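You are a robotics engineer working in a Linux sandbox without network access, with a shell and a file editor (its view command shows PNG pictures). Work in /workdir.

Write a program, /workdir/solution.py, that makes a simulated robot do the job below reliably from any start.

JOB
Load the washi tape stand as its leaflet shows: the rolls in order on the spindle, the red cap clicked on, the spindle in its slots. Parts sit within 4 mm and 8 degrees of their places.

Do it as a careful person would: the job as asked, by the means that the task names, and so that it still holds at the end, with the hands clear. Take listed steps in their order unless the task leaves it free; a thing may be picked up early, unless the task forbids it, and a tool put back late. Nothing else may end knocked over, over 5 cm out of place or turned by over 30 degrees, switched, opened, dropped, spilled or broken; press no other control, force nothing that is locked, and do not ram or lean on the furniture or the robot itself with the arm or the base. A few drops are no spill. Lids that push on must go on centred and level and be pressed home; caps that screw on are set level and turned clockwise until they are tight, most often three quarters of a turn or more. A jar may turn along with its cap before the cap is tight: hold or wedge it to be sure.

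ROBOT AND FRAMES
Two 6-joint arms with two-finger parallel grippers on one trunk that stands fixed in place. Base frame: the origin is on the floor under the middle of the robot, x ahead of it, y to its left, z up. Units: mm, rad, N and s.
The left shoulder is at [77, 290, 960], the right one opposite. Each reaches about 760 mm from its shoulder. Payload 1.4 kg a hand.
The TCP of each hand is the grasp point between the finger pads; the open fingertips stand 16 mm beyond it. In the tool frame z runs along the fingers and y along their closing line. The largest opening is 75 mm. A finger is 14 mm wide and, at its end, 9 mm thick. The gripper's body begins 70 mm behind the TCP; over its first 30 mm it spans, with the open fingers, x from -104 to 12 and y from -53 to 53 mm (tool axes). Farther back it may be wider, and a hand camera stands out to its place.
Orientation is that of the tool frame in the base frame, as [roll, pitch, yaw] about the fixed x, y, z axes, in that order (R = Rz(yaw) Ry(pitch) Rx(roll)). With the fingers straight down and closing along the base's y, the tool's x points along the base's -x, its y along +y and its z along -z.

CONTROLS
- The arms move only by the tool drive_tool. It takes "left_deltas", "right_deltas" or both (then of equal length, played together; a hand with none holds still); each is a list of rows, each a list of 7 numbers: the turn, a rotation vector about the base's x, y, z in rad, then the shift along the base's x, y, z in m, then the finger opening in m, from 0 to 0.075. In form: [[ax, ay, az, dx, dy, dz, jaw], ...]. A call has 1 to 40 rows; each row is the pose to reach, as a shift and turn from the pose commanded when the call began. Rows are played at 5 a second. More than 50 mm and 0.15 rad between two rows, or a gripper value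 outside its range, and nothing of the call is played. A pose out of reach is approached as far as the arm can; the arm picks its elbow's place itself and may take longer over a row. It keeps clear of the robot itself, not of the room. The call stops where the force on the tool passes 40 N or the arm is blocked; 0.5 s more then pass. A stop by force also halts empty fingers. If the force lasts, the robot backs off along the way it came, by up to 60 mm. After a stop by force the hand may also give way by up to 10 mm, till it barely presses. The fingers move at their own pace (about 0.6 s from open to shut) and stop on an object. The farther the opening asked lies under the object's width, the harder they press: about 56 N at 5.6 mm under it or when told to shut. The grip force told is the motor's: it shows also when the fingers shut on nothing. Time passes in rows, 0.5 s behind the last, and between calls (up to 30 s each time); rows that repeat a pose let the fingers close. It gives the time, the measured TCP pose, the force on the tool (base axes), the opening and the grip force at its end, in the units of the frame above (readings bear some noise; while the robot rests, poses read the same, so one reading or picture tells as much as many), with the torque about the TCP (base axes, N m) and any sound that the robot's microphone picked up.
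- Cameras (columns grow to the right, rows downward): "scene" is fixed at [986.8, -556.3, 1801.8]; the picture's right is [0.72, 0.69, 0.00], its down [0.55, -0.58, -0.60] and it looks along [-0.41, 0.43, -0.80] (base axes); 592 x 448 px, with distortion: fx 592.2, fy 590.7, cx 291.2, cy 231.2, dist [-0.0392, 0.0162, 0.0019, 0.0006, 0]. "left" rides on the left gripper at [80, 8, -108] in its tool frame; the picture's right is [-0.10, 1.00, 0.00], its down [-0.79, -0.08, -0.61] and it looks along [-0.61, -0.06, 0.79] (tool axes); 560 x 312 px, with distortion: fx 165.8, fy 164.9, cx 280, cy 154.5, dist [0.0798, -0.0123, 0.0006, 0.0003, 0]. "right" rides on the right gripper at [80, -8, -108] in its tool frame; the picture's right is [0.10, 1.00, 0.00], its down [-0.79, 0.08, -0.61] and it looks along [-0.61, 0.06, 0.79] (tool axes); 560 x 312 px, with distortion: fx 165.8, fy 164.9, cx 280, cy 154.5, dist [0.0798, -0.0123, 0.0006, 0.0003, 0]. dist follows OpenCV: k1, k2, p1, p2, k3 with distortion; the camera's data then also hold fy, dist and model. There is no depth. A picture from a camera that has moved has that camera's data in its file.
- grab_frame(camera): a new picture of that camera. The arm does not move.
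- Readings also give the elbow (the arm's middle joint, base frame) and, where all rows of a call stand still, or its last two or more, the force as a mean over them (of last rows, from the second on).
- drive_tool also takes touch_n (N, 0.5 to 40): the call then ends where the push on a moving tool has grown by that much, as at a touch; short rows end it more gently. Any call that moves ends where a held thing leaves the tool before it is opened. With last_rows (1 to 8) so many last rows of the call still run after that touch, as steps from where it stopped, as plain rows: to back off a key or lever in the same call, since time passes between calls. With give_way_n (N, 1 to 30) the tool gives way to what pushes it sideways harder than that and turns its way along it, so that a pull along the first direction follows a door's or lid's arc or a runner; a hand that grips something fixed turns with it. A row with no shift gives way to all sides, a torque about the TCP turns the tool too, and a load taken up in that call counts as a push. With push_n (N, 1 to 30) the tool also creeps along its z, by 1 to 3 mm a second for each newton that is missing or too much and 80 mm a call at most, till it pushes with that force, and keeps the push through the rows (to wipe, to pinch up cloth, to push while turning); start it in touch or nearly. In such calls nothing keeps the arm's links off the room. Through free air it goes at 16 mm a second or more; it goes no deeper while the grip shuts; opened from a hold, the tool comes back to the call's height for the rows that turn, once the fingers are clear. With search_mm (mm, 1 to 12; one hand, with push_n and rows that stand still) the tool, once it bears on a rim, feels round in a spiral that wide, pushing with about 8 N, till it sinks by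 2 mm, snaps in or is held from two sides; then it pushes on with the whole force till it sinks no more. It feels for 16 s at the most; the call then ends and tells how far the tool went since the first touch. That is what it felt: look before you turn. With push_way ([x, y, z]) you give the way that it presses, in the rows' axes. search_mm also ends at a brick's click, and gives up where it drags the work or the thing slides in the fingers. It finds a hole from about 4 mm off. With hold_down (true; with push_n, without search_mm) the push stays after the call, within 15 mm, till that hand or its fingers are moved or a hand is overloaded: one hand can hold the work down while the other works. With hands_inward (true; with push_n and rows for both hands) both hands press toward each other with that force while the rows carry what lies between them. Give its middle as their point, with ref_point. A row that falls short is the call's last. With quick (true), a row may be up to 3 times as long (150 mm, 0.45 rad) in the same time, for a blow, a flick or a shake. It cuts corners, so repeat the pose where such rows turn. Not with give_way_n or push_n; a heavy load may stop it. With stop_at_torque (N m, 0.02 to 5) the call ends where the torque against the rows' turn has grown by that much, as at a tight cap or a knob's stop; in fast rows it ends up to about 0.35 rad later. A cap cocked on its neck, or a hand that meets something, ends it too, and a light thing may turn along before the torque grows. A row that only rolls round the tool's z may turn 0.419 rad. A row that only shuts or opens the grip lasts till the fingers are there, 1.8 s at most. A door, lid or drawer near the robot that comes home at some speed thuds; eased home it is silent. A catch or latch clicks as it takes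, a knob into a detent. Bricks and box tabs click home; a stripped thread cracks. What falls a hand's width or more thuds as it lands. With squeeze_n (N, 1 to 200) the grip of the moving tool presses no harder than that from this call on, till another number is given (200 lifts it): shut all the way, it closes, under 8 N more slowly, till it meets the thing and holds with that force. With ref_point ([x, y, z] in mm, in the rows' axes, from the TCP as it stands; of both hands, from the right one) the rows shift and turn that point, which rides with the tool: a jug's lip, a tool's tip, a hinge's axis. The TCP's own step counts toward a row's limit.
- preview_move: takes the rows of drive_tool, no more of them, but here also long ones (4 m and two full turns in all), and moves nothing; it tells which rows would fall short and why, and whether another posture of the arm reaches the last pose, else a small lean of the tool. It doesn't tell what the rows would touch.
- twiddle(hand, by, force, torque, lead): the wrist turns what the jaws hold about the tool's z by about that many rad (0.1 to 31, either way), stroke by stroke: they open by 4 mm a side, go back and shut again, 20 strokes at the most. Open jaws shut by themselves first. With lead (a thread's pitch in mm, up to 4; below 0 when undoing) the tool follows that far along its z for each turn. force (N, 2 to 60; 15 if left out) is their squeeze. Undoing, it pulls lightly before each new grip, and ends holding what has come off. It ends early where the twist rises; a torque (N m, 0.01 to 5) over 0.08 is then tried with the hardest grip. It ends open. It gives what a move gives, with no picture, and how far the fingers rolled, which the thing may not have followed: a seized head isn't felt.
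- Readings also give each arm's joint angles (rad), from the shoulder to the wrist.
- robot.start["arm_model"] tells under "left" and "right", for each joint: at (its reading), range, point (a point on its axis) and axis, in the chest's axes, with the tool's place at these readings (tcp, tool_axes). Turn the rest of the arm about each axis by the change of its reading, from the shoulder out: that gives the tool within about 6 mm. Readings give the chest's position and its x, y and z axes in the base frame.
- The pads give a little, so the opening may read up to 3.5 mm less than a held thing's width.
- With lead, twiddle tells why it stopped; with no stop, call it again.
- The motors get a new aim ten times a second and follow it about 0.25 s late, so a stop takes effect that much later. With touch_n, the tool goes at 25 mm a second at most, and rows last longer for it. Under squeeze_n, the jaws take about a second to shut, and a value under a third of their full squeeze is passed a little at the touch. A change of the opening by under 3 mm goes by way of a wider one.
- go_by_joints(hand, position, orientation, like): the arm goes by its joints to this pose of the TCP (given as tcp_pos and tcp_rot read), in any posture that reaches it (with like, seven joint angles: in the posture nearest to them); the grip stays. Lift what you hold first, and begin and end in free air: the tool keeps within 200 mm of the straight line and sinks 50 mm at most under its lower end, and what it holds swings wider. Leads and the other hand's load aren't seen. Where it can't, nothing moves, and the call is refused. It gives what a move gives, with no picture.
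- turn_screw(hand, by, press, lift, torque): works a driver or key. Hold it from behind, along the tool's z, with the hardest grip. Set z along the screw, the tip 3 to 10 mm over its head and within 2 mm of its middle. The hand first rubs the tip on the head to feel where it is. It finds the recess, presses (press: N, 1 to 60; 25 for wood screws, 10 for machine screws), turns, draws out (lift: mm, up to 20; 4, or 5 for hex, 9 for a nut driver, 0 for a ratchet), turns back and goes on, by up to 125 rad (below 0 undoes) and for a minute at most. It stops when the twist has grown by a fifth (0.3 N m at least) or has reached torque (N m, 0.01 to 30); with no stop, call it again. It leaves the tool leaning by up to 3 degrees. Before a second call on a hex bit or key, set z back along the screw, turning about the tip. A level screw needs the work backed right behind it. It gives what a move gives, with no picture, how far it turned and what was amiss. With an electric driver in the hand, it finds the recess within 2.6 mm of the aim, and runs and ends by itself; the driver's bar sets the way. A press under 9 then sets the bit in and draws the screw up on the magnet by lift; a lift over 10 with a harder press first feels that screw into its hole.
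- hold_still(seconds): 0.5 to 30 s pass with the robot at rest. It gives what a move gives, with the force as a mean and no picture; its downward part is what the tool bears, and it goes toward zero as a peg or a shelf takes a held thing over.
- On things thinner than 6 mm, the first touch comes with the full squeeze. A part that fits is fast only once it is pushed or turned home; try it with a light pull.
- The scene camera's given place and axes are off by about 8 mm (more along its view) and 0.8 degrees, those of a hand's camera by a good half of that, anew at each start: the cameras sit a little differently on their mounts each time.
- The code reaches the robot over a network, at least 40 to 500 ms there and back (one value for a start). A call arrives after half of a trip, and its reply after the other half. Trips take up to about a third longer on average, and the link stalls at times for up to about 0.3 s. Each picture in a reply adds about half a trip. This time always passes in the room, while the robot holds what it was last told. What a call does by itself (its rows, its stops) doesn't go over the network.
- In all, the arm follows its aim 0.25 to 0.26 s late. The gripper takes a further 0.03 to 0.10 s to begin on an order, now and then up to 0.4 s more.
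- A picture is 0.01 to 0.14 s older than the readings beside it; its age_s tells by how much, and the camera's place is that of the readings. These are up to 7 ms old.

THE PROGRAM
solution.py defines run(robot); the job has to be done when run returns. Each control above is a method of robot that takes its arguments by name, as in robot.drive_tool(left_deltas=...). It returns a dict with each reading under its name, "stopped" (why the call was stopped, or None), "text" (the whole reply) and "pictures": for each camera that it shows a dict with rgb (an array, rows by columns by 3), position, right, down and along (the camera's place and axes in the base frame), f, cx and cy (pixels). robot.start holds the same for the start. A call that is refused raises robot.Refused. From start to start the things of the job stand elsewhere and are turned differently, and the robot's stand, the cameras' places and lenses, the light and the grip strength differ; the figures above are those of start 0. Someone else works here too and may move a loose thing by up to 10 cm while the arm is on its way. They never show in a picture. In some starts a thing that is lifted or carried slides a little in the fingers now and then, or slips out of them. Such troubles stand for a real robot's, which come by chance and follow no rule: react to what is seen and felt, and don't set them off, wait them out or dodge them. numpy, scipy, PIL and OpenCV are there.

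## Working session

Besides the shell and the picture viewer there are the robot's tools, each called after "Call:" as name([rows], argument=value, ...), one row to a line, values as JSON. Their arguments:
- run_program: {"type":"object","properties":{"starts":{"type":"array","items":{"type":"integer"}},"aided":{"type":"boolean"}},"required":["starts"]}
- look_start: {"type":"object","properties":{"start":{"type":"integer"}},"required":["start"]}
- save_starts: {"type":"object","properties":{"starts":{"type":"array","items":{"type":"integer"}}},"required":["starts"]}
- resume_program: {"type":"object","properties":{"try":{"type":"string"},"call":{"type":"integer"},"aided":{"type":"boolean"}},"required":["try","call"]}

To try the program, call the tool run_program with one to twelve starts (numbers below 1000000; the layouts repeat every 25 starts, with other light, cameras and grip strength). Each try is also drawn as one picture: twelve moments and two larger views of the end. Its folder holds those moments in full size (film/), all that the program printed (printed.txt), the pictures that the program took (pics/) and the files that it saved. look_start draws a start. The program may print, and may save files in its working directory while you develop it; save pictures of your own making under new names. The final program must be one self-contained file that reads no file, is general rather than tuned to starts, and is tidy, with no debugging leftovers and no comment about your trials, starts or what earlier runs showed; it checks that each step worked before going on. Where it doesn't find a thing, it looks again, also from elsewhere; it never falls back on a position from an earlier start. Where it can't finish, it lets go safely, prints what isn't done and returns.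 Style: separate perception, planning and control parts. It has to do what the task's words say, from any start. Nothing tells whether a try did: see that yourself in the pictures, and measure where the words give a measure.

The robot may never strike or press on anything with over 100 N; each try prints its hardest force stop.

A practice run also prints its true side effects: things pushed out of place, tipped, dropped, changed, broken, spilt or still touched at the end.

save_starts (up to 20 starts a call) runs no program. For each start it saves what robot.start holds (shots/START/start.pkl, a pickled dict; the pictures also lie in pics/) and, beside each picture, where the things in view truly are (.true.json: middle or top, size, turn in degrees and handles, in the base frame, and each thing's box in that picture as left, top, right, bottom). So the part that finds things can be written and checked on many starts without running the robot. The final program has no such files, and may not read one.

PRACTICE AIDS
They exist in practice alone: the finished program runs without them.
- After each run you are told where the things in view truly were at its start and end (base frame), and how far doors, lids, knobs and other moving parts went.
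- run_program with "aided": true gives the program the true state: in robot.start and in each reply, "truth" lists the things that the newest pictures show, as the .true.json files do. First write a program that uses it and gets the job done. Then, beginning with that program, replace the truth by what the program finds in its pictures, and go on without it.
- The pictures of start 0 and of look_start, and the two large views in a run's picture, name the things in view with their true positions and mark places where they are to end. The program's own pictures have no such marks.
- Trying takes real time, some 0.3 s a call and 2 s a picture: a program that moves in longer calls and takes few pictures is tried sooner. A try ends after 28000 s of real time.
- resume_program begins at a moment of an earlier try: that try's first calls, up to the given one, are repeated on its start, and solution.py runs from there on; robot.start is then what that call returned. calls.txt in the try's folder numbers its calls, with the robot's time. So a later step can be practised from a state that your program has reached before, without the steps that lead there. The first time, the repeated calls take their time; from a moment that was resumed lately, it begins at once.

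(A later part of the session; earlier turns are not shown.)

View /workdir/dev/m0.png

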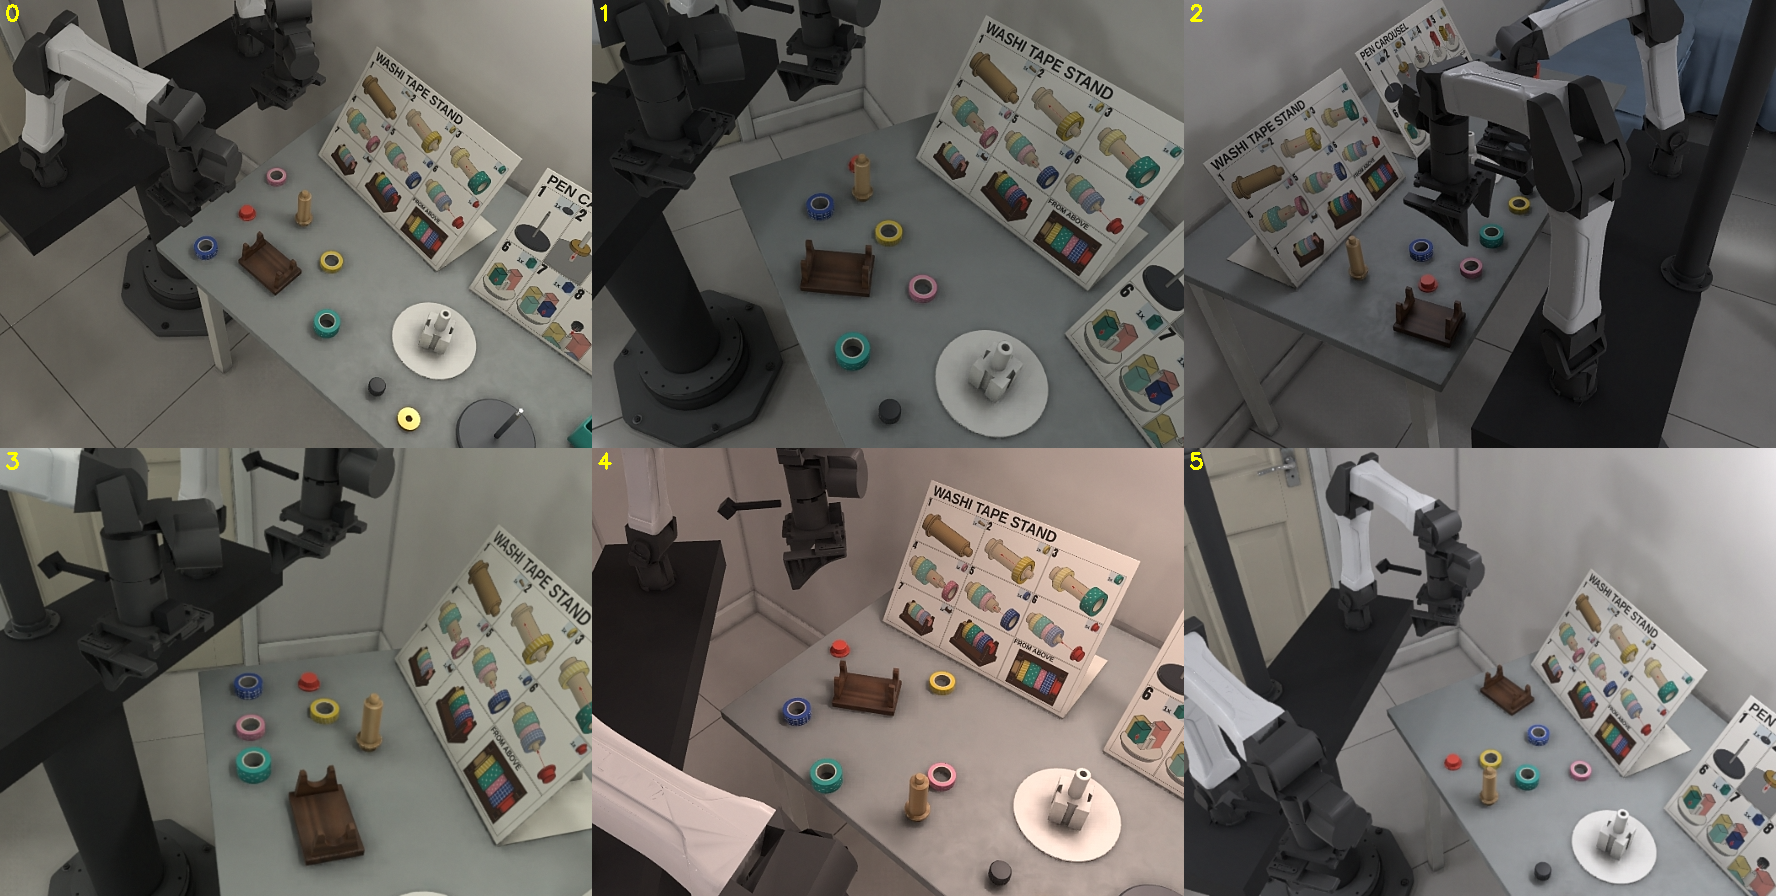

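View /workdir/dev/m6.png

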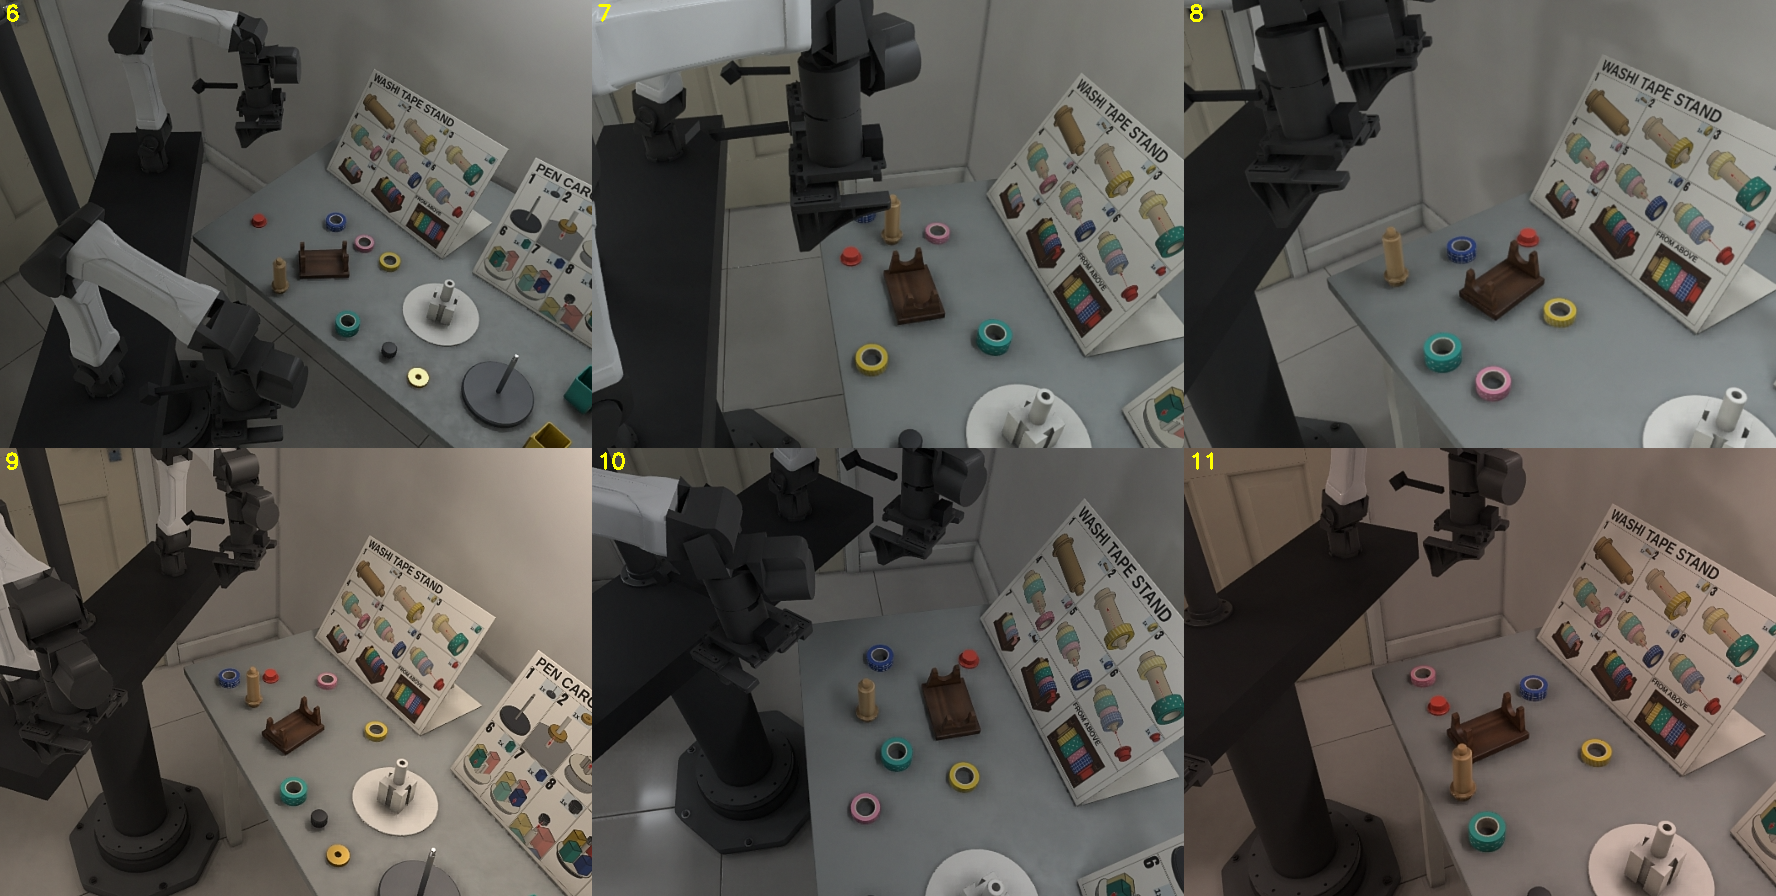

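View /workdir/dev/m12.png

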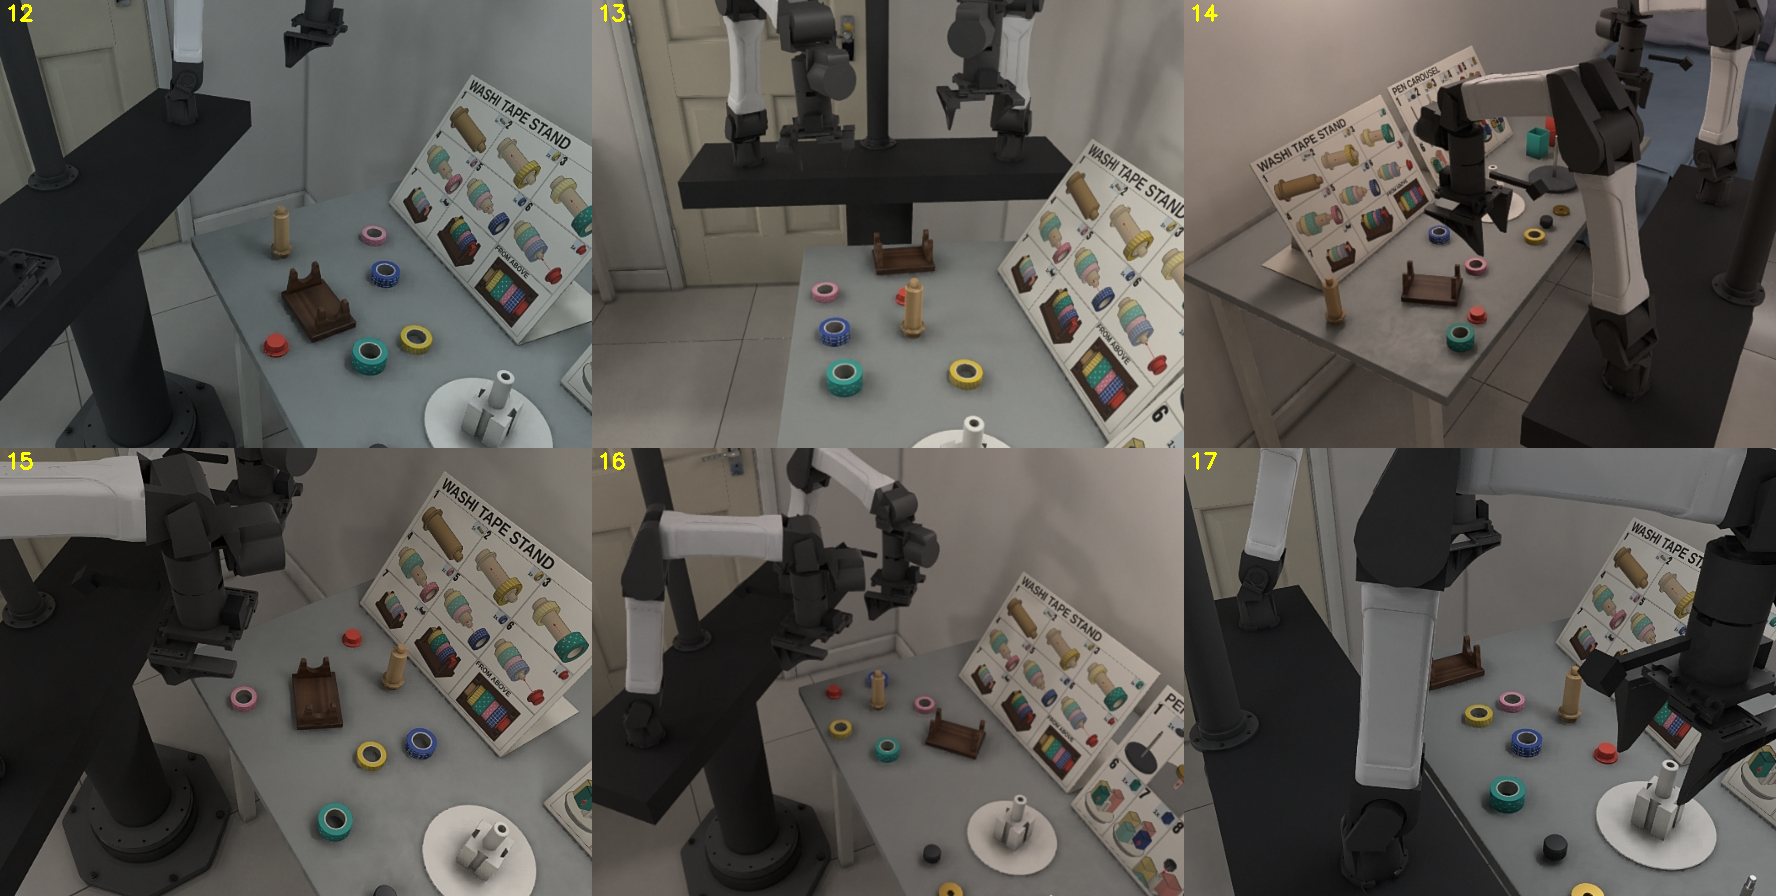

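```bash
cd /workdir; python3 -c "
import pickle, numpy as np, cv2
d=pickle.load(open('shots/8/start.pkl','rb'))
im=d['pictures']['scene']['rgb'][...,::-1]
a=cv2.resize(im[40:350,330:592],None,fx=3.5,fy=3.5,interpolation=cv2.INTER_CUBIC)
d=pickle.load(open('shots/3/start.pkl','rb'))
im=d['pictures']['scene']['rgb'][...,::-1]
b=cv2.resize(im[200:430,220:400],None,fx=4.7,fy=4.7,interpolation=cv2.INTER_CUBIC)
h=min(a.shape[0],b.shape[0])
cv2.imwrite('dev/z.png',np.clip(np.hstack([a[:h],b[:h]])*1.5,0,255).astype(np.uint8))
"
```

```text
(no output)
```

View /workdir/dev/z.png

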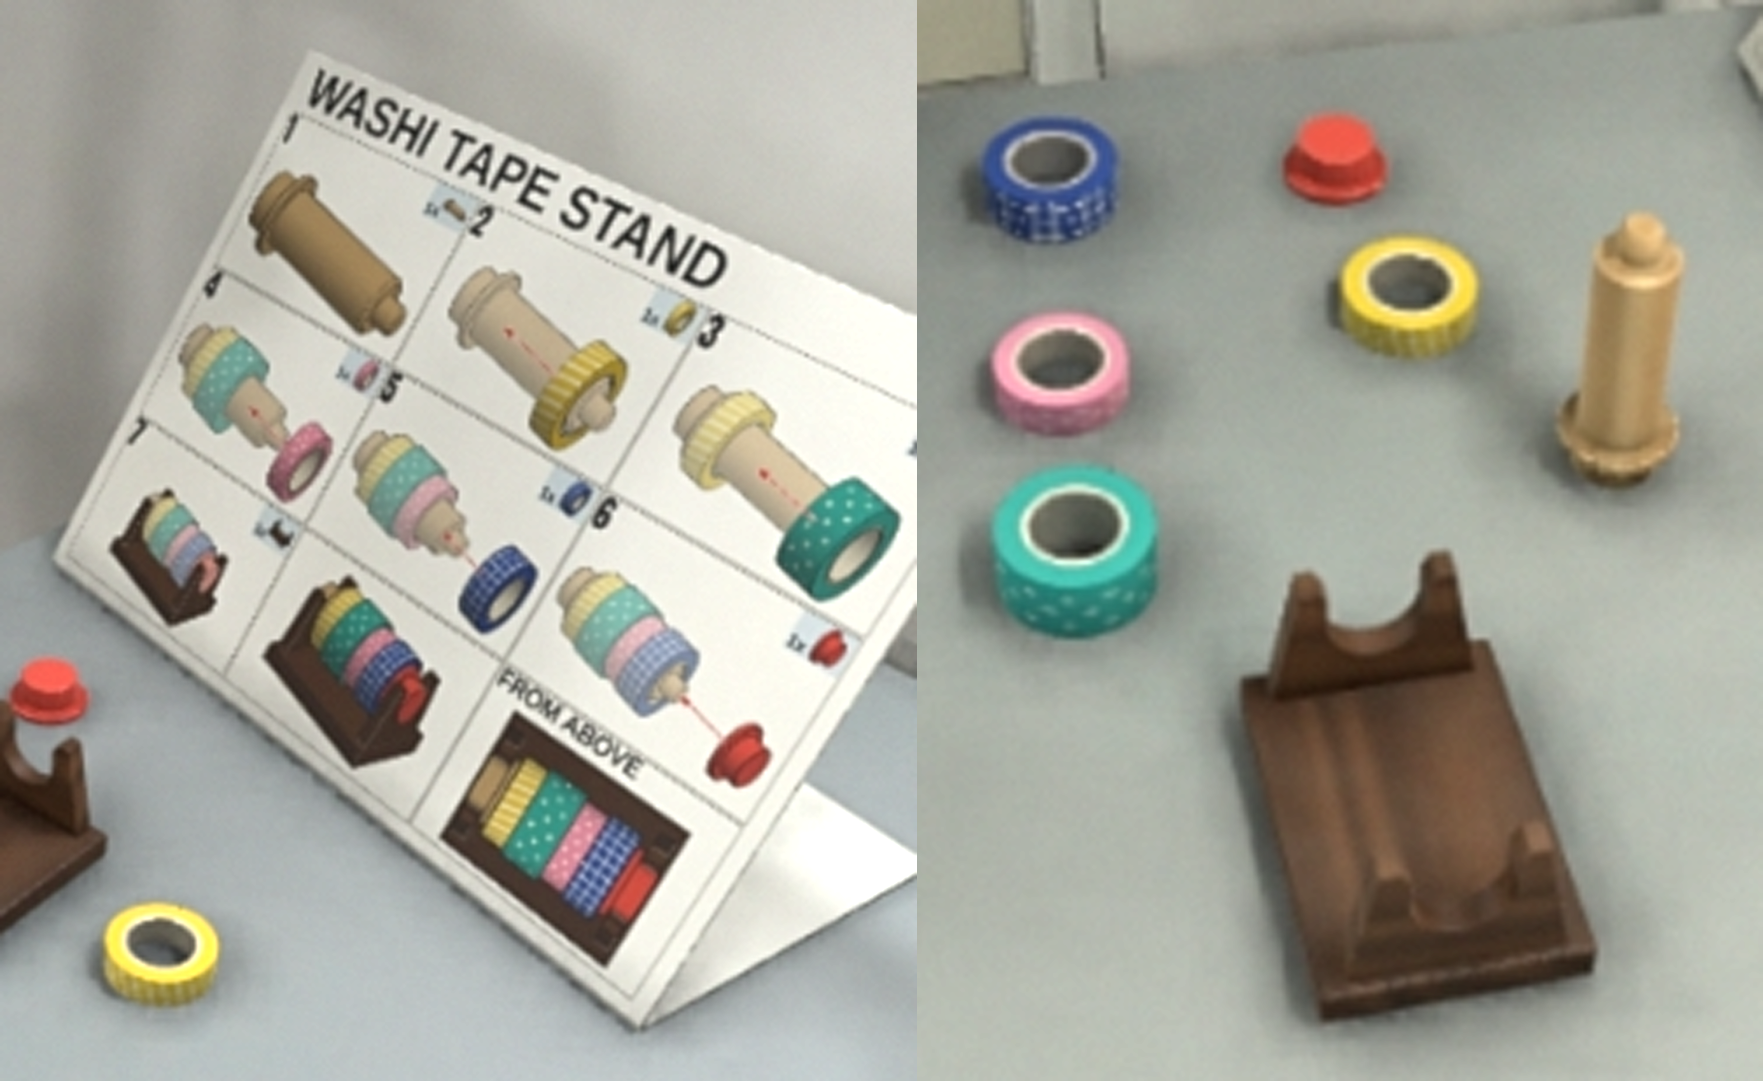

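Call:
save_starts(starts=[20,21,22,23,24,25,26,27,28,29])

```text
shots/20: start.pkl, pics/000_scene.true.json, pics/000_right.true.json, pics/000_left.true.json
shots/21: start.pkl, pics/000_scene.true.json, pics/000_right.true.json, pics/000_left.true.json
shots/22: start.pkl, pics/000_scene.true.json, pics/000_right.true.json, pics/000_left.true.json
shots/23: start.pkl, pics/000_scene.true.json, pics/000_right.true.json, pics/000_left.true.json
shots/24: start.pkl, pics/000_scene.true.json, pics/000_right.true.json, pics/000_left.true.json
shots/25: start.pkl, pics/000_scene.true.json, pics/000_right.true.json, pics/000_left.true.json
shots/26: start.pkl, pics/000_scene.true.json, pics/000_right.true.json, pics/000_left.true.json
shots/27: start.pkl, pics/000_scene.true.json, pics/000_right.true.json, pics/000_left.true.json
shots/28: start.pkl, pics/000_scene.true.json, pics/000_right.true.json, pics/000_left.true.json
shots/29: start.pkl, pics/000_scene.true.json, pics/000_right.true.json, pics/000_left.true.json
```

```bash
cd /workdir; python3 -c "
import numpy, scipy, cv2, PIL; print(numpy.__version__, scipy.__version__, cv2.__version__)
import importlib
for m in ['mujoco','matplotlib','torch','numba','sklearn','skimage']:
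    print(m, importlib.util.find_spec(m) is not None)
"; which gcc g++ cc
cat > dev/truth.py <<'E'
import json, pickle, numpy as np
SH={'tape stand':'stand','tape spindle':'spindle','yellow washi tape roll':'yellow','teal washi tape roll':'teal','pink washi tape roll':'pink','blue washi tape roll':'blue','spindle cap':'cap','tape stand leaflet':'leaflet'}
def truth(s):
    T={}
    for c in ['scene','left','right']:
        for t in json.load(open(f'/workdir/shots/{s}/pics/000_{c}.true.json'))['things']: T[SH.get(t['name'],t['name'])]=t
    return T
def start(s): return pickle.load(open(f'/workdir/shots/{s}/start.pkl','rb'))
E
cd dev; python3 -c "
from truth import *
for s in range(30):
    T=truth(s); o=''
    for n in ['spindle','stand','yellow','teal','pink','blue','cap']:
        if n not in T: o+=' %s ---'%n; continue
        c=np.array(T[n]['centre'][:2])
        o+=' %s %3d/%3d'%(n[:3],np.hypot(*(c-[60,300])),np.hypot(*(c-[60,-300])))
    print(s,o,T['stand']['yaw'], T['stand']['centre'],start(s)['pictures']['scene']['position'])
"
```

```text
2.3.5 1.16.1 4.12.0
mujoco True
matplotlib False
torch False
numba False
sklearn False
skimage False
0  spi 483/546 sta 594/495 yel 609/620 tea 750/657 pin 343/492 blu 550/347 cap 443/415 178.0 [509.0, -90.0, 761.0] [ 986.8 -556.3 1801.8]
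1  spi 411/619 sta 516/510 yel 509/621 tea 657/519 pin 631/642 blu 376/534 cap 360/657 13.0 [477.0, -5.0, 761.0] [ 705.6 -474.4 1496.8]
2  spi 517/680 sta 316/593 yel 563/310 tea 463/385 pin 389/457 blu 486/542 cap 398/554 -175.0 [363.0, 210.0, 761.0] [ -35.2  817.7 1623.4]
3  spi 456/656 sta 544/562 yel 356/614 tea 414/469 pin 328/486 blu 231/525 cap 283/626 -44.0 [525.0, 16.0, 761.0] [ 754.2 -421.9 1396. ]
4  spi 658/486 sta 449/556 yel 573/676 tea 508/385 pin 651/550 blu 366/442 cap 357/620 -15.0 [457.0, 90.0, 761.0] [ 448.1 -628.2 1555.6]
5  spi 565/496 sta 405/690 yel 488/538 tea 580/592 pin 659/714 blu 528/671 cap 437/459 147.0 [464.0, 260.0, 761.0] [ 649.9 -822.1 1777.9]
6  spi 430/435 sta 472/556 yel 614/683 tea 610/499 pin 542/675 blu 460/677 cap 268/577 -179.0 [474.0, 72.0, 761.0] [ 403.8 -823.6 1815.9]
7  spi 447/578 sta 531/491 yel 554/351 tea 683/535 pin 531/640 blu 380/617 cap 391/495 -90.0 [473.0, -34.0, 761.0] [ 296.2 -603.8 1398.4]
8  spi 380/442 sta 521/567 yel 623/622 tea 563/432 pin 645/487 blu 411/566 cap 496/680 -126.0 [513.0, 42.0, 761.0] [ 584.7 -652.1 1365.9]
9  spi 455/452 sta 583/514 yel 700/694 tea 734/516 pin 514/642 blu 355/438 cap 401/528 -119.0 [517.0, -63.0, 761.0] [ 789.9 -944.8 1661.1]
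10  spi 446/514 sta 507/662 yel 627/674 tea 543/561 pin 616/522 blu 343/564 cap 454/728 -43.0 [545.0, 152.0, 761.0] [ 743.4 -333.1 1541.9]
11  spi 605/486 sta 519/541 yel 666/708 tea 690/527 pin 325/494 blu 492/659 cap 410/483 -127.0 [497.0, 20.0, 761.0] [ 755.2 -634.  1447. ]
12  spi 380/491 sta 542/493 yel 684/634 tea 670/557 pin 476/669 blu 553/633 cap 581/417 -45.0 [481.0, -42.0, 761.0] [ 670.9 -686.8 1400.2]
13  spi 538/571 sta 365/414 yel 607/697 tea 690/614 pin 546/394 blu 614/508 cap 460/495 -85.0 [308.0, 32.0, 761.0] [1230.7  -58.5 1313.2]
14  spi 562/833 sta 469/632 yel 552/385 tea 324/631 pin 484/528 blu 631/608 cap 351/572 22.0 [505.0, 150.0, 761.0] [ -60.1  929.1 1529. ]
15  spi 560/670 sta 483/524 yel 626/574 tea 684/498 pin 407/410 blu 669/662 cap 446/662 110.0 [464.0, 35.0, 761.0] [ 563.1 -519.8 1536.3]
16  spi 402/502 sta 599/629 yel 440/391 tea 544/473 pin 475/600 blu 335/546 cap 309/438 178.0 [596.0, 31.0, 761.0] [ 777.  -895.1 1676.4]
17  spi 565/504 sta 340/568 yel 411/434 tea 535/268 pin 462/494 blu 510/393 cap 636/455 1.0 [376.0, 173.0, 761.0] [ -45.6 -712.  1361.2]
18  spi 312/689 sta 547/663 yel 498/770 tea 639/554 pin 477/552 blu 446/788 cap 394/660 -74.0 [576.0, 117.0, 761.0] [ 643.  -524.7 1541.8]
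19  spi 346/477 sta 473/371 yel 585/452 tea 648/589 pin 639/710 blu 503/506 cap 530/607 101.0 [353.0, -72.0, 761.0] [1169.  -168.3 1411.3]
20  spi 428/384 sta 656/540 yel 701/458 tea 724/679 pin 501/478 blu 513/389 cap 528/626 48.0 [568.0, -116.0, 761.0] [-346.9  176.3 1451.6]
21  spi 365/474 sta 587/551 yel 422/648 tea 500/410 pin 506/647 blu 668/660 cap 444/518 135.0 [543.0, -34.0, 761.0] [ 736.8 -855.7 1756.2]
22  spi 595/509 sta 508/597 yel 362/521 tea 448/484 pin 352/647 blu 269/570 cap 268/472 49.0 [519.0, 82.0, 761.0] [ 768.4 -540.9 1447.2]
23  spi 619/605 sta 483/448 yel 580/684 tea 687/455 pin 522/597 blu 650/512 cap 325/486 130.0 [416.0, -27.0, 761.0] [ 651.9 -509.9 1609.9]
24  spi 512/493 sta 390/594 yel 466/429 tea 577/443 pin 642/516 blu 512/674 cap 685/608 -156.0 [427.0, 168.0, 761.0] [ 282.1 -450.6 1734.3]
25  spi 483/546 sta 594/495 yel 609/620 tea 750/657 pin 343/492 blu 550/347 cap 443/415 178.0 [509.0, -90.0, 761.0] [ 974.1 -422.5 1416.7]
26  spi 411/619 sta 516/510 yel 509/621 tea 657/519 pin 631/642 blu 376/534 cap 360/657 13.0 [477.0, -5.0, 761.0] [ 715.9 -520.4 1447. ]
27  spi 517/679 sta 317/592 yel 563/310 tea 463/385 pin 389/457 blu 486/542 cap 398/553 -175.0 [364.0, 209.0, 761.0] [ 273.8  669.4 1369.1]
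28  spi 456/656 sta 544/562 yel 356/614 tea 413/470 pin 328/486 blu 231/525 cap 283/626 -44.0 [525.0, 16.0, 761.0] [ 791.2 -530.7 1420.1]
29  spi 657/485 sta 449/556 yel 573/676 tea 508/385 pin 651/550 blu 366/442 cap 357/620 -15.0 [457.0, 90.0, 761.0] [ 900.1 -926.1 1547.8]which: no gcc in (/usr/local/sbin:/usr/local/bin:/usr/sbin:/usr/bin:/sbin:/bin)
which: no g++ in (/usr/local/sbin:/usr/local/bin:/usr/sbin:/usr/bin:/sbin:/bin)
which: no cc in (/usr/local/sbin:/usr/local/bin:/usr/sbin:/usr/bin:/sbin:/bin)
```

```bash
cd /workdir; cat > dev/exp_base.py <<'E'
import numpy as np, pickle, time
from scipy.spatial.transform import Rotation as Rot
def rpy(r): return Rot.from_euler('xyz', r).as_matrix()
def toolR(az, tilt):
    """fingers point along azimuth az, tilted from straight down by tilt"""
    a=np.array([np.cos(az),np.sin(az),0]); up=np.array([0,0,1.])
    z=np.sin(tilt)*a-np.cos(tilt)*up
    y=np.cross(up,a)
    return np.column_stack([np.cross(y,z),y,z])
class H:
    def __init__(s,robot):
        s.r=robot; s.last=robot.start; s.log=[]
        s.cmd={h:(np.array(robot.start[h+'_tcp_pos'],float),rpy(robot.start[h+'_tcp_rot'])) for h in ('left','right')}
        s.jaw={'left':75,'right':75}
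    def rec(s,tag,o):
        s.log.append((tag,{h:(c[0].copy(),c[1].copy()) for h,c in s.cmd.items()},o)); s.last=o
    def move(s,h,p,R=None,jaw=None,step=30,hold=2,tag='',**kw):
        p0,R0=s.cmd[h]
        if R is None: R=R0
        if jaw is None: jaw=s.jaw[h]
        p=np.array(p,float)
        rv=Rot.from_matrix(R@R0.T).as_rotvec()
        n=int(max(1,np.ceil(np.linalg.norm(p-p0)/step),np.ceil(np.linalg.norm(rv)/0.12)))
        rows=[list(rv*k/n)+list((p-p0)*k/n/1000)+[jaw/1000] for k in range(1,n+1)]
        rows+= [rows[-1]]*hold
        o=s.r.drive_tool(**{h+'_deltas':[[float(v) for v in r] for r in rows]},**kw)
        s.cmd[h]=(p,R); s.jaw[h]=jaw
        s.rec(tag,o)
        e=np.array(o[h+'_tcp_pos'])-p
        er=np.degrees(Rot.from_matrix(rpy(o[h+'_tcp_rot'])@R.T).as_rotvec())
        print(tag,h,'t',o['t'],'err',e.round(1),er.round(2),'F',o[h+'_force'],'w',o[h+'_gripper_width'],o['stopped'],list(o.get('pictures',{})))
        return o
    def grab(s,c,tag=''):
        o=s.r.grab_frame(camera=c); s.rec(tag,o); return o
    def save(s): pickle.dump(s.log,open('log.pkl','wb'))
E
cat dev/exp_base.py > solution.py; cat >> solution.py <<'E'
def run(robot):
    h=H(robot); d=np.radians
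    print([m for m in dir(robot) if not m.startswith('_')])
    try:
        o=h.move('left',[250,380,980],toolR(d(10),0),tag='park'); print(o['text']); print(o.keys())
        o=h.move('right',[374,-152,850],toolR(d(25),0),tag='aboveblue')
        o=h.grab('right'); print(o['text']); print(o.keys())
        o=h.move('right',[374,-152,790],toolR(d(25),0),tag='aboveblue2')
        o=h.move('right',[374,-152,790],toolR(d(25),d(30)),tag='aboveblue tilt')
        o=h.move('right',[480,-100,850],toolR(d(25),d(10)),tag='above stand')
        o=h.move('right',[490,-95,830],toolR(d(0),d(25)),tag='above stand')
        o=h.move('right',[440,-20,880],toolR(d(40),d(30)),tag='spindle')
        o=h.move('right',[476,54,880],toolR(d(40),d(30)),tag='spindle')
        o=h.move('right',[440,20,830],toolR(d(40),d(30)),tag='spindle')
        o=h.move('right',[367,-20,800],toolR(d(40),d(10)),tag='cap')
        o=h.move('right',[367,-20,800],toolR(d(40),d(10)),jaw=40,tag='cap')
        o=h.move('right',[367,-20,800],toolR(d(40),d(10)),jaw=0,tag='cap')
        o=h.grab('scene')
        o=robot.preview_move(right_deltas=[[0,0,0,0.5,0,0,0.075]]); print(o)
        o=robot.hold_still(seconds=0.5); print(o['text'])
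    finally: h.save()
E
```

```text
(no output)
```

Call:
run_program(starts=[0], aided=true)

```text
start 0: the program ran to its end; ended at 23 s after 16 calls; force stops 0; side effects: none; picture: runs/004_start0/film.png
truly, at the start (base frame, mm): tape stand middle [509.0, -90.0, 761.0], turned 178.0 degrees; tape spindle middle [476.0, 54.0, 783.0], turned 178.0 degrees; yellow washi tape roll middle [597.0, 11.0, 737.0], turned -17.0 degrees; teal washi tape roll middle [689.0, -110.0, 742.0], turned 11.0 degrees; pink washi tape roll middle [342.0, 104.0, 737.0], turned -126.0 degrees; blue washi tape roll middle [374.0, -152.0, 740.0], turned 57.0 degrees; spindle cap middle [367.0, -20.0, 739.0], turned 53.0 degrees; tape stand leaflet middle [588.0, 284.0, 863.0], turned -11.0 degrees
truly, at the end (base frame, mm): tape stand middle [509.0, -90.0, 761.0], turned 178.0 degrees; tape spindle middle [476.0, 54.0, 783.0], turned 178.0 degrees; yellow washi tape roll middle [597.0, 11.0, 737.0], turned -17.0 degrees; teal washi tape roll middle [689.0, -110.0, 742.0], turned 11.0 degrees; pink washi tape roll middle [342.0, 104.0, 737.0], turned -126.0 degrees; blue washi tape roll middle [374.0, -152.0, 740.0], turned 57.0 degrees; spindle cap middle [395.0, 73.0, 739.0], turned 50.0 degrees; tape stand leaflet middle [588.0, 284.0, 863.0], turned -11.0 degrees
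 [6.3 5.  2.8] [ 1.27 -0.76  0.23] F [1.0, 0.4, 1.0] w 40.1 None []
cap right t 22.0 err [6.1 4.9 2.6] [ 1.27 -0.76  0.23] F [0.9, 0.0, 0.3] w 0.0 None []
{'stopped': None, 'text': "right hand would fall short: row 1 (row 1: the arm can't take that pose from this posture; short by 359.0 mm and 0.0 rad; no clear posture reaches the last pose from here)", 'right hand would fall short': "row 1 (row 1: the arm can't take that pose from this posture; short by 359.0 mm and 0.0 rad; no clear posture reaches the last pose from here)", 'truth': [{'name': 'tape stand', 'centre': [509.0, -90.0, 761.0], 'size': [116.0, 80.0, 62.0], 'yaw': 178.0, 'tilt': 0, 'foot_top_z': [730.0, 792.0]}, {'name': 'tape spindle', 'centre': [476.0, 54.0, 783.0], 'size': [40.0, 40.0, 107.0], 'yaw': 178.0, 'tilt': 0, 'foot_top_z': [730.0, 837.0]}, {'name': 'yellow washi tape roll', 'centre': [597.0, 11.0, 737.0], 'size': [47.0, 47.0, 15.0], 'yaw': -17.0, 'tilt': 0, 'foot_top_z': [730.0, 745.0]}, {'name': 'teal washi tape roll', 'centre': [689.0, -110.0, 742.0], 'size': [51.0, 51.0, 25.0], 'yaw': 11.0, 'tilt': 0, 'foot_top_z': [730.0, 755.0]}, {'name': 'pink washi tape roll', 'centre': [342.0, 104.0, 737.0], 'size': [45.0, 45.0, 15.0], 'yaw': -126.0, 'tilt': 0, 'foot_top_z': [730.0, 745.0]}, {'name': 'blue washi tape roll', 'centre': [374.0, -152.0, 740.0], 'size': [49.0, 49.0, 20.0], 'yaw': 57.0, 'tilt': 0, 'foot_top_z': [730.0, 750.0]}, {'name': 'spindle cap', 'centre': [395.0, 73.0, 739.0], 'size': [39.0, 39.0, 18.0], 'yaw': 50.0, 'tilt': 0, 'foot_top_z': [730.0, 748.0]}, {'name': 'tape stand leaflet', 'centre': [588.0, 284.0, 863.0], 'size': [420.0, 193.0, 265.0], 'yaw': -11.0, 'tilt': 0, 'foot_top_z': [730.0, 995.0]}], 'pictures': {}}
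t: 23.3
left_tcp_pos: [248.5, 379.6, 975.0]
left_tcp_rot: [3.133, -0.007, -2.964]
left_force: [-0.2, -1.3, -1.2]
left_mean force: [-0.38, -0.04, -0.79]
left_moment: [0.06, -0.02, 0.04]
left_gripper_width: 75.3
left_gripper_force: 0.1
left_joint angles: [-0.354, -0.087, 0.0, 1.93, 1.306, 1.581, -0.176]
left_elbow: [56.8, 300.0, 1224.2]
right_tcp_pos: [372.9, -15.2, 802.5]
right_tcp_rot: [3.133, 0.199, -2.441]
right_force: [0.6, 0.7, 0.3]
right_mean force: [1.43, 0.55, 0.72]
right_moment: [0.04, 0.03, 0.01]
right_gripper_width: 0.0
right_gripper_force: 43.2
right_joint angles: [0.735, 0.714, 0.0, 1.56, 0.668, 1.569, 0.033]
right_elbow: [204.8, -171.9, 1160.1]
chest position: [-0.0, 0.1, 960.0]
chest axes: [[1.0, 0.0, 0.0], [0.0, 1.0, 0.0], [0.0, 0.0, 1.0]]
```

```bash
cd /workdir; ls runs/004_start0 runs/004_start0/*/; cut -c1-250 runs/004_start0/printed.txt | head -70; cat runs/004_start0/calls.txt | cut -c1-200
```

```text
runs/004_start0:
calls.txt
film
film.png
log.pkl
pics
printed.txt
solution.py

runs/004_start0/film/:
00_0s.png
01_0s.png
02_6s.png
03_6s.png
04_12s.png
05_12s.png
06_18s.png
07_18s.png
08_22s.png
09_22s.png
10_23s.png
11_23s.png

runs/004_start0/pics/:
000_left.json
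000_left.png
000_right.json
000_right.png
000_scene.json
000_scene.png
003_right.json
003_right.png
017_scene.json
017_scene.png
['Refused', 'start']
park left t 2.8 err [-2.8 -0.9 -6.3] [0.4  0.89 0.29] F [0.1, 0.0, -1.9] w 75.3 None []
t: 2.8
left_tcp_pos: [247.2, 379.1, 973.7]
left_tcp_rot: [3.132, -0.014, -2.962]
left_force: [0.1, 0.0, -1.9]
left_mean force: [-0.89, -0.35, -1.66]
left_moment: [0.04, 0.0, 0.04]
left_gripper_width: 75.3
left_gripper_force: 0.0
left_joint angles: [-0.353, -0.086, 0.0, 1.936, 1.304, 1.583, -0.175]
left_elbow: [56.8, 300.0, 1224.2]
right_tcp_pos: [375.8, -186.4, 953.4]
right_tcp_rot: [3.131, 0.002, -3.133]
right_force: [0.7, 0.0, 0.4]
right_mean force: [0.15, -0.03, -0.01]
right_moment: [0.03, 0.02, -0.02]
right_gripper_width: 75.1
right_gripper_force: 0.0
right_joint angles: [0.302, 0.407, 0.0, 1.44, 1.292, 1.56, 0.293]
right_elbow: [179.9, -264.5, 1202.9]
left joints allow a turn about the tool's z of: [1.92, -2.443]
chest position: [-0.0, 0.1, 960.0]
chest axes: [[1.0, 0.0, 0.0], [0.0, 1.0, 0.0], [0.0, 0.0, 1.0]]
dict_keys(['stopped', 'text', 't', 'left_tcp_pos', 'left_tcp_rot', 'left_force', 'left_mean force', 'left_moment', 'left_gripper_width', 'left_gripper_force', 'left_joint angles', 'left_elbow', 'right_tcp_pos', 'right_tcp_rot', 'right_force', 'right_
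aboveblue right t 4.7 err [1.9 1.6 8.7] [ 0.7  -0.75 -1.01] F [0.5, -0.6, 1.3] w 75.1 None []
taken
dict_keys(['stopped', 'text', 'taken', 'truth', 'pictures'])
aboveblue2 right t 6.2 err [3.2 1.8 7.8] [ 0.63 -0.47 -0.61] F [-0.7, 0.4, 0.0] w 75.1 None []
aboveblue tilt right t 8.1 err [-2.4 -0.6 -4.4] [-0.29  1.42 -0.49] F [2.2, 1.5, -0.6] w 75.1 None []
above stand right t 10.2 err [ 0.2 -2.6  4.8] [ 0.78 -0.8  -0.26] F [-5.5, -3.2, -0.1] w 75.1 None []
above stand right t 12.2 err [-1.3 -2.8 -9.4] [-0.57  1.79  0.53] F [4.2, 2.1, -0.6] w 75.1 None []
spindle right t 14.4 err [ 2.4 -2.  -8. ] [-0.71  0.58 -1.11] F [3.0, 1.7, -0.7] w 75.1 None []
spindle right t 15.9 err [ 3.  -2.2  6.8] [ 0.89 -0.78  0.47] F [-5.2, -5.0, -0.5] w 75.1 None []
spindle right t 17.5 err [ -1.2  -0.6 -12. ] [-0.92  1.37  0.47] F [4.2, 3.3, -0.5] w 75.1 None []
cap right t 19.1 err [6.4 5.2 2.8] [ 1.43 -0.78  0.31] F [1.2, 0.1, 0.4] w 75.1 None []
cap right t 20.5 err [6.3 5.  2.8] [ 1.27 -0.76  0.23] F [1.0, 0.4, 1.0] w 40.1 None []
cap right t 22.0 err [6.1 4.9 2.6] [ 1.27 -0.76  0.23] F [0.9, 0.0, 0.3] w 0.0 None []
{'stopped': None, 'text': "right hand would fall short: row 1 (row 1: the arm can't take that pose from this posture; short by 359.0 mm and 0.0 rad; no clear posture reaches the last pose from here)", 'right hand would fall short': "row 1 (row 1: the
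t: 23.3
left_tcp_pos: [248.5, 379.6, 975.0]
left_tcp_rot: [3.133, -0.007, -2.964]
left_force: [-0.2, -1.3, -1.2]
left_mean force: [-0.38, -0.04, -0.79]
left_moment: [0.06, -0.02, 0.04]
left_gripper_width: 75.3
left_gripper_force: 0.1
left_joint angles: [-0.354, -0.087, 0.0, 1.93, 1.306, 1.581, -0.176]
left_elbow: [56.8, 300.0, 1224.2]
right_tcp_pos: [372.9, -15.2, 802.5]
right_tcp_rot: [3.133, 0.199, -2.441]
right_force: [0.6, 0.7, 0.3]
right_mean force: [1.43, 0.55, 0.72]
right_moment: [0.04, 0.03, 0.01]
right_gripper_width: 0.0
right_gripper_force: 43.2
right_joint angles: [0.735, 0.714, 0.0, 1.56, 0.668, 1.569, 0.033]
right_elbow: [204.8, -171.9, 1160.1]
chest position: [-0.0, 0.1, 960.0]
chest axes: [[1.0, 0.0, 0.0], [0.0, 1.0, 0.0], [0.0, 0.0, 1.0]]
1 2.8 s drive_tool
2 4.7 s drive_tool
3 4.8 s grab_frame
4 6.2 s drive_tool
5 8.1 s drive_tool
6 10.2 s drive_tool
7 12.2 s drive_tool
8 14.4 s drive_tool
9 15.9 s drive_tool
10 17.5 s drive_tool
11 19.1 s drive_tool
12 20.5 s drive_tool
13 22.0 s drive_tool
14 22.1 s grab_frame
15 22.2 s preview_move
16 23.3 s hold_still
```

View /workdir/runs/004_start0/film.png

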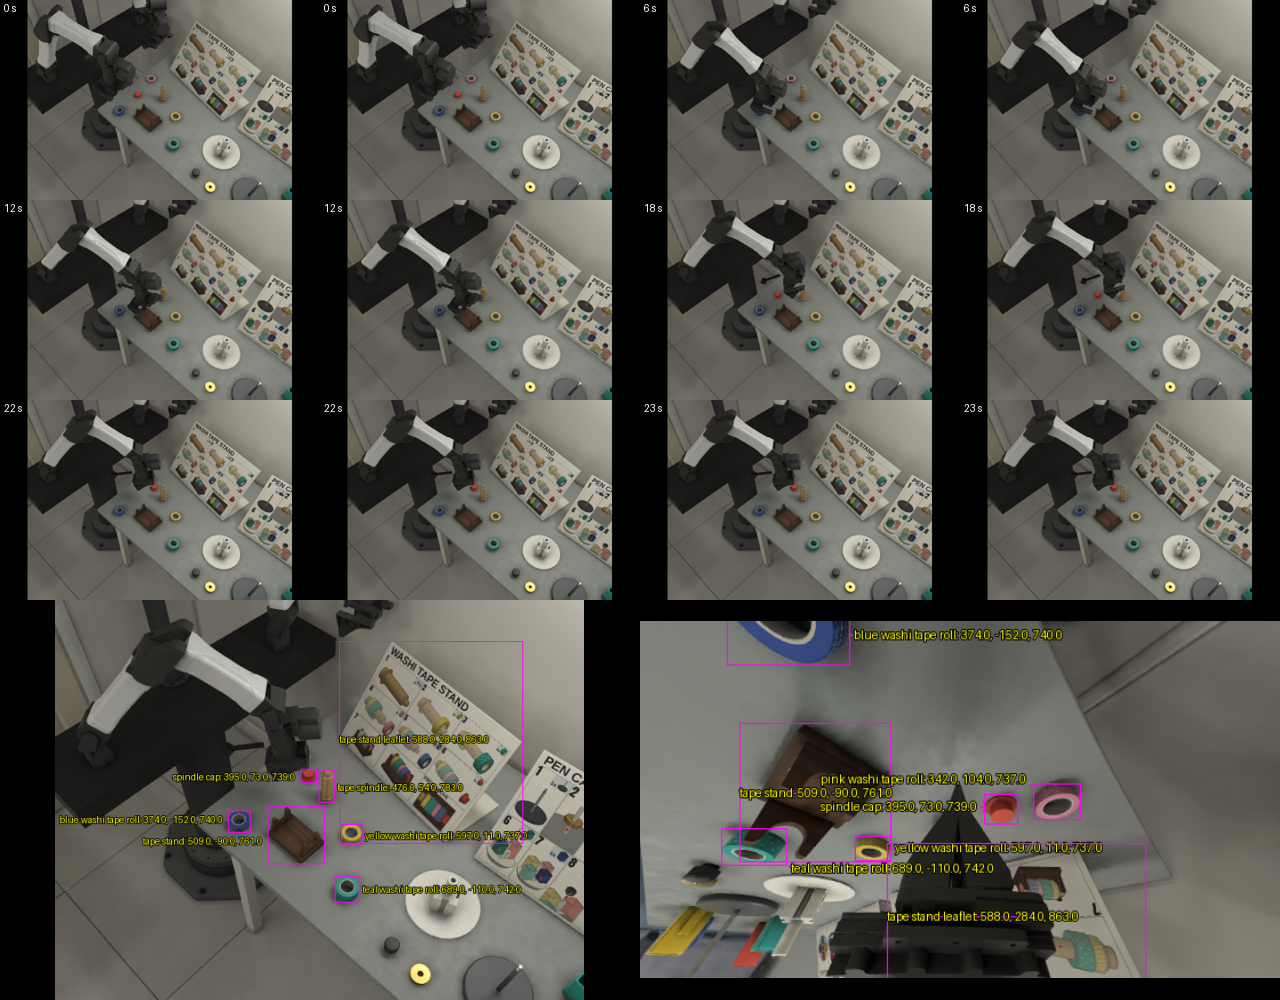

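```bash
cd /workdir/dev; cat > kin.py <<'E'
import numpy as np
from scipy.spatial.transform import Rotation as Rot
def rpy(r): return Rot.from_euler('xyz', r).as_matrix()
def rod(v):
    t=np.linalg.norm(v)
    if t<1e-12: return np.eye(3)
    x,y,z=v/t
    K=np.array([[0,-z,y],[z,0,-x],[-y,x,0]])
    return np.eye(3)+np.sin(t)*K+(1-np.cos(t))*K@K
def logr(R): return Rot.from_matrix(R).as_rotvec()
IDX=[0,1,3,4,5,6]
class Kin:
    def __init__(s,start,h):
        m=start['arm_model'][h]
        s.at=np.array(m['at'])[IDX]; s.rng=np.array(m['range'])[IDX]
        c=np.array(start['chest position'])
        s.pt=np.array(m['point'])[IDX]+c; s.ax=np.array(m['axis'])[IDX]; s.ax/=np.linalg.norm(s.ax,axis=1)[:,None]
        s.tcp=np.array(m['tcp'])+c; s.R=Rot.from_matrix(np.array(m['tool_axes']).T).as_matrix()
    def fk(s,q,jac=False):
        R=np.eye(3); t=np.zeros(3); A=[];P=[]
        for i in range(6):
            A.append(R@s.ax[i]); P.append(R@s.pt[i]+t)
            Ri=rod(s.ax[i]*(q[i]-s.at[i]))
            t=t+R@(s.pt[i]-Ri@s.pt[i]); R=R@Ri
        p=R@s.tcp+t
        if jac:
            A=np.array(A);P=np.array(P)
            return p,R@s.R,np.vstack([np.cross(A,p-P).T,A.T])
        return p,R@s.R
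    def ik(s,p,R,q):
        q=np.array(q,float)
        for _ in range(50):
            p0,R0,J=s.fk(q,True)
            e=np.r_[p-p0,200*logr(R@R0.T)]; J=J*np.array([1,1,1,200,200,200])[:,None]
            if np.linalg.norm(e)<1e-3: break
            dq=np.linalg.solve(J.T@J+4*np.eye(6),J.T@e)
            q=np.clip(q+dq*min(1,0.3/np.abs(dq).max()),s.rng[:,0],s.rng[:,1])
        return q,np.linalg.norm(e)
E
python3 -c "
from kin import *; from truth import *
np.set_printoptions(suppress=True,linewidth=150)
st=start(0); K=Kin(st,'right'); L=pickle.load(open('../runs/004_start0/log.pkl','rb'))
qp=K.at
for tag,cmd,o in L:
    if 'right_tcp_pos' not in o: continue
    q=np.array(o['right_joint angles'])[IDX]
    p,R=K.fk(q)
    qm,_=K.ik(np.array(o['right_tcp_pos']),rpy(o['right_tcp_rot']),q)
    qc,e=K.ik(*cmd['right'],q)
    print(tag.ljust(15),(p-o['right_tcp_pos']).round(1),(1000*(qm-q)).round(1),'lag',(1000*(qc-qm)).round(1),'dq',(1000*(qc-qp)).round(0)); qp=qc
"
```

```text
park            [-0.2  0.  -0.3] [ 0.3 -1.6  0.6 -1.3  1.4  0.8] lag [-0.2  1.5 -1.8  2.2 -0.6 -0.2] dq [ 0. -0. -1.  1. -0. -0.]
aboveblue       [0.2 0.4 0. ] [-0.8 -0.6  1.2 -0.  -0.4 -0.4] lag [  2.6  19.3   9.6 -11.8   5.3 -15.1] dq [ 138.  141.  211. -349.   10. -290.]
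aboveblue2      [-0.5 -0.3 -0.5] [ 0.5 -1.1 -0.7 -0.6  0.5 -1. ] lag [  3.2  14.6  13.5 -16.1   6.5  -7.5] dq [  -0.  107.   91. -198.    0.   -0.]
aboveblue tilt  [ 0.4 -0.1  0.2] [ 0.3 -0.1  0.8 -0.1 -1.1 -0.2] lag [  0.5 -17.6  11.5 -18.5   1.3  -9.9] dq [   1. -344.  620. -800.    2.    0.]
above stand     [-0.2 -0.5 -0.1] [ 0.5  2.3 -4.7  3.  -0.5  0.8] lag [  7.5  29.7 -33.8  22.6   6.8   1.8] dq [    3.   537. -1236.  1048.    -1.     4.]
above stand     [-0.5  0.3 -0.5] [-1.  -1.  -0.1 -0.6  0.1 -0.1] lag [  6.8 -30.2  19.1 -18.8  10.9  13.1] dq [  30. -159.  389. -449.  193.  428.]
spindle         [-0.   0.3 -0.1] [-0.3 -1.3  2.  -1.5  1.3  2.2] lag [  3.5 -24.    9.   -0.1 -11.4 -11.7] dq [ 154. -170.   98.  -57. -229. -496.]
spindle         [-0.  -0.1 -0.5] [ 0.5  0.9 -4.   3.8  1.2  0.1] lag [  9.   21.5 -17.7  16.6  11.5  13.3] dq [  77.  306. -509.  202.   39.   67.]
spindle         [ 0.  -0.3  0.1] [ 0.7  1.1 -1.8  1.4  0.5 -0.2] lag [  1.2 -35.1  18.4 -11.9   7.3   6.7] dq [  -6. -145.  460. -315.   -3.   -5.]
cap             [-0.1 -0.3  0.1] [ 0.2  0.4 -0.4 -0.5 -0.3  0.1] lag [ 4.6 -1.1 14.  13.8 11.2  8.1] dq [ 38.  35.   8. 306.   6.  38.]
cap             [ 0.2 -0.2  0.1] [ 0.8  1.4 -2.2  2.3 -0.1 -0.4] lag [ 4.1 -2.1 15.9 11.   8.9  6.6] dq [-0.  0. -0.  0. -0. -0.]
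cap             [-0.2  0.5  0.3] [-1.1  1.  -0.6  1.1 -0.1 -0.3] lag [ 4.  -1.6 14.3 12.2  8.9  6.5] dq [-0.  0. -0.  0. -0.  0.]
```

```bash
cd /workdir; cat dev/kin.py dev/exp_base.py > solution.py; cat >> solution.py <<'E'
def run(robot):
    h=H(robot); d=np.radians
    K=Kin(robot.start,'right')
    def shot(p,R,tag,jaw=None,hand='right'):
        h.move(hand,p,R,jaw=jaw,tag=tag); h.grab(hand,tag)
    try:
        shot([330,150,850],toolR(d(-30),0),'L',hand='left')
        shot([400,110,830],toolR(d(-35),d(20)),'L',hand='left')
        shot([400,110,830],toolR(d(-35),d(45)),'L',hand='left')
        shot([430,90,860],toolR(d(-35),d(45)),'L',hand='left')
        h.move('left',[250,380,980],toolR(d(10),0),tag='park')
        shot([374,-152,850],toolR(d(25),0),'aboveblue')
        shot([374,-152,790],toolR(d(25),0),'aboveblue2')
        shot([374,-152,790],toolR(d(25),d(30)),'aboveblue tilt')
        shot([480,-100,850],toolR(d(25),d(10)),'above stand')
        shot([490,-95,830],toolR(d(0),d(25)),'above stand')
        shot([450,-90,830],toolR(d(0),d(25)),'above stand')
        shot([520,-130,840],toolR(d(80),d(0)),'above stand')
        shot([440,-20,880],toolR(d(40),d(30)),'spindle')
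        shot([476,54,880],toolR(d(40),d(30)),'spindle')
        shot([440,20,830],toolR(d(40),d(30)),'spindle')
        shot([367,-20,800],toolR(d(40),d(10)),'cap')
        shot([367,-20,800],toolR(d(40),d(10)),'cap',jaw=40)
        shot([367,-20,800],toolR(d(40),d(10)),'cap',jaw=0)
        h.grab('scene')
        h.move('right',[420,-100,900],toolR(d(30),d(30)),jaw=75,tag='fine0')
        q0,_=K.ik(*h.cmd['right'],K.at)
        sg=np.array([1,1,-1,1,1,1])
        for k in list(range(0,12))+list(range(12,-16,-1))+list(range(-16,16)):
            p,R=K.fk(q0+sg*k*0.003)
            h.move('right',p,R,tag='fine',hold=0)
    finally: h.save()
E
```

```text
(no output)
```

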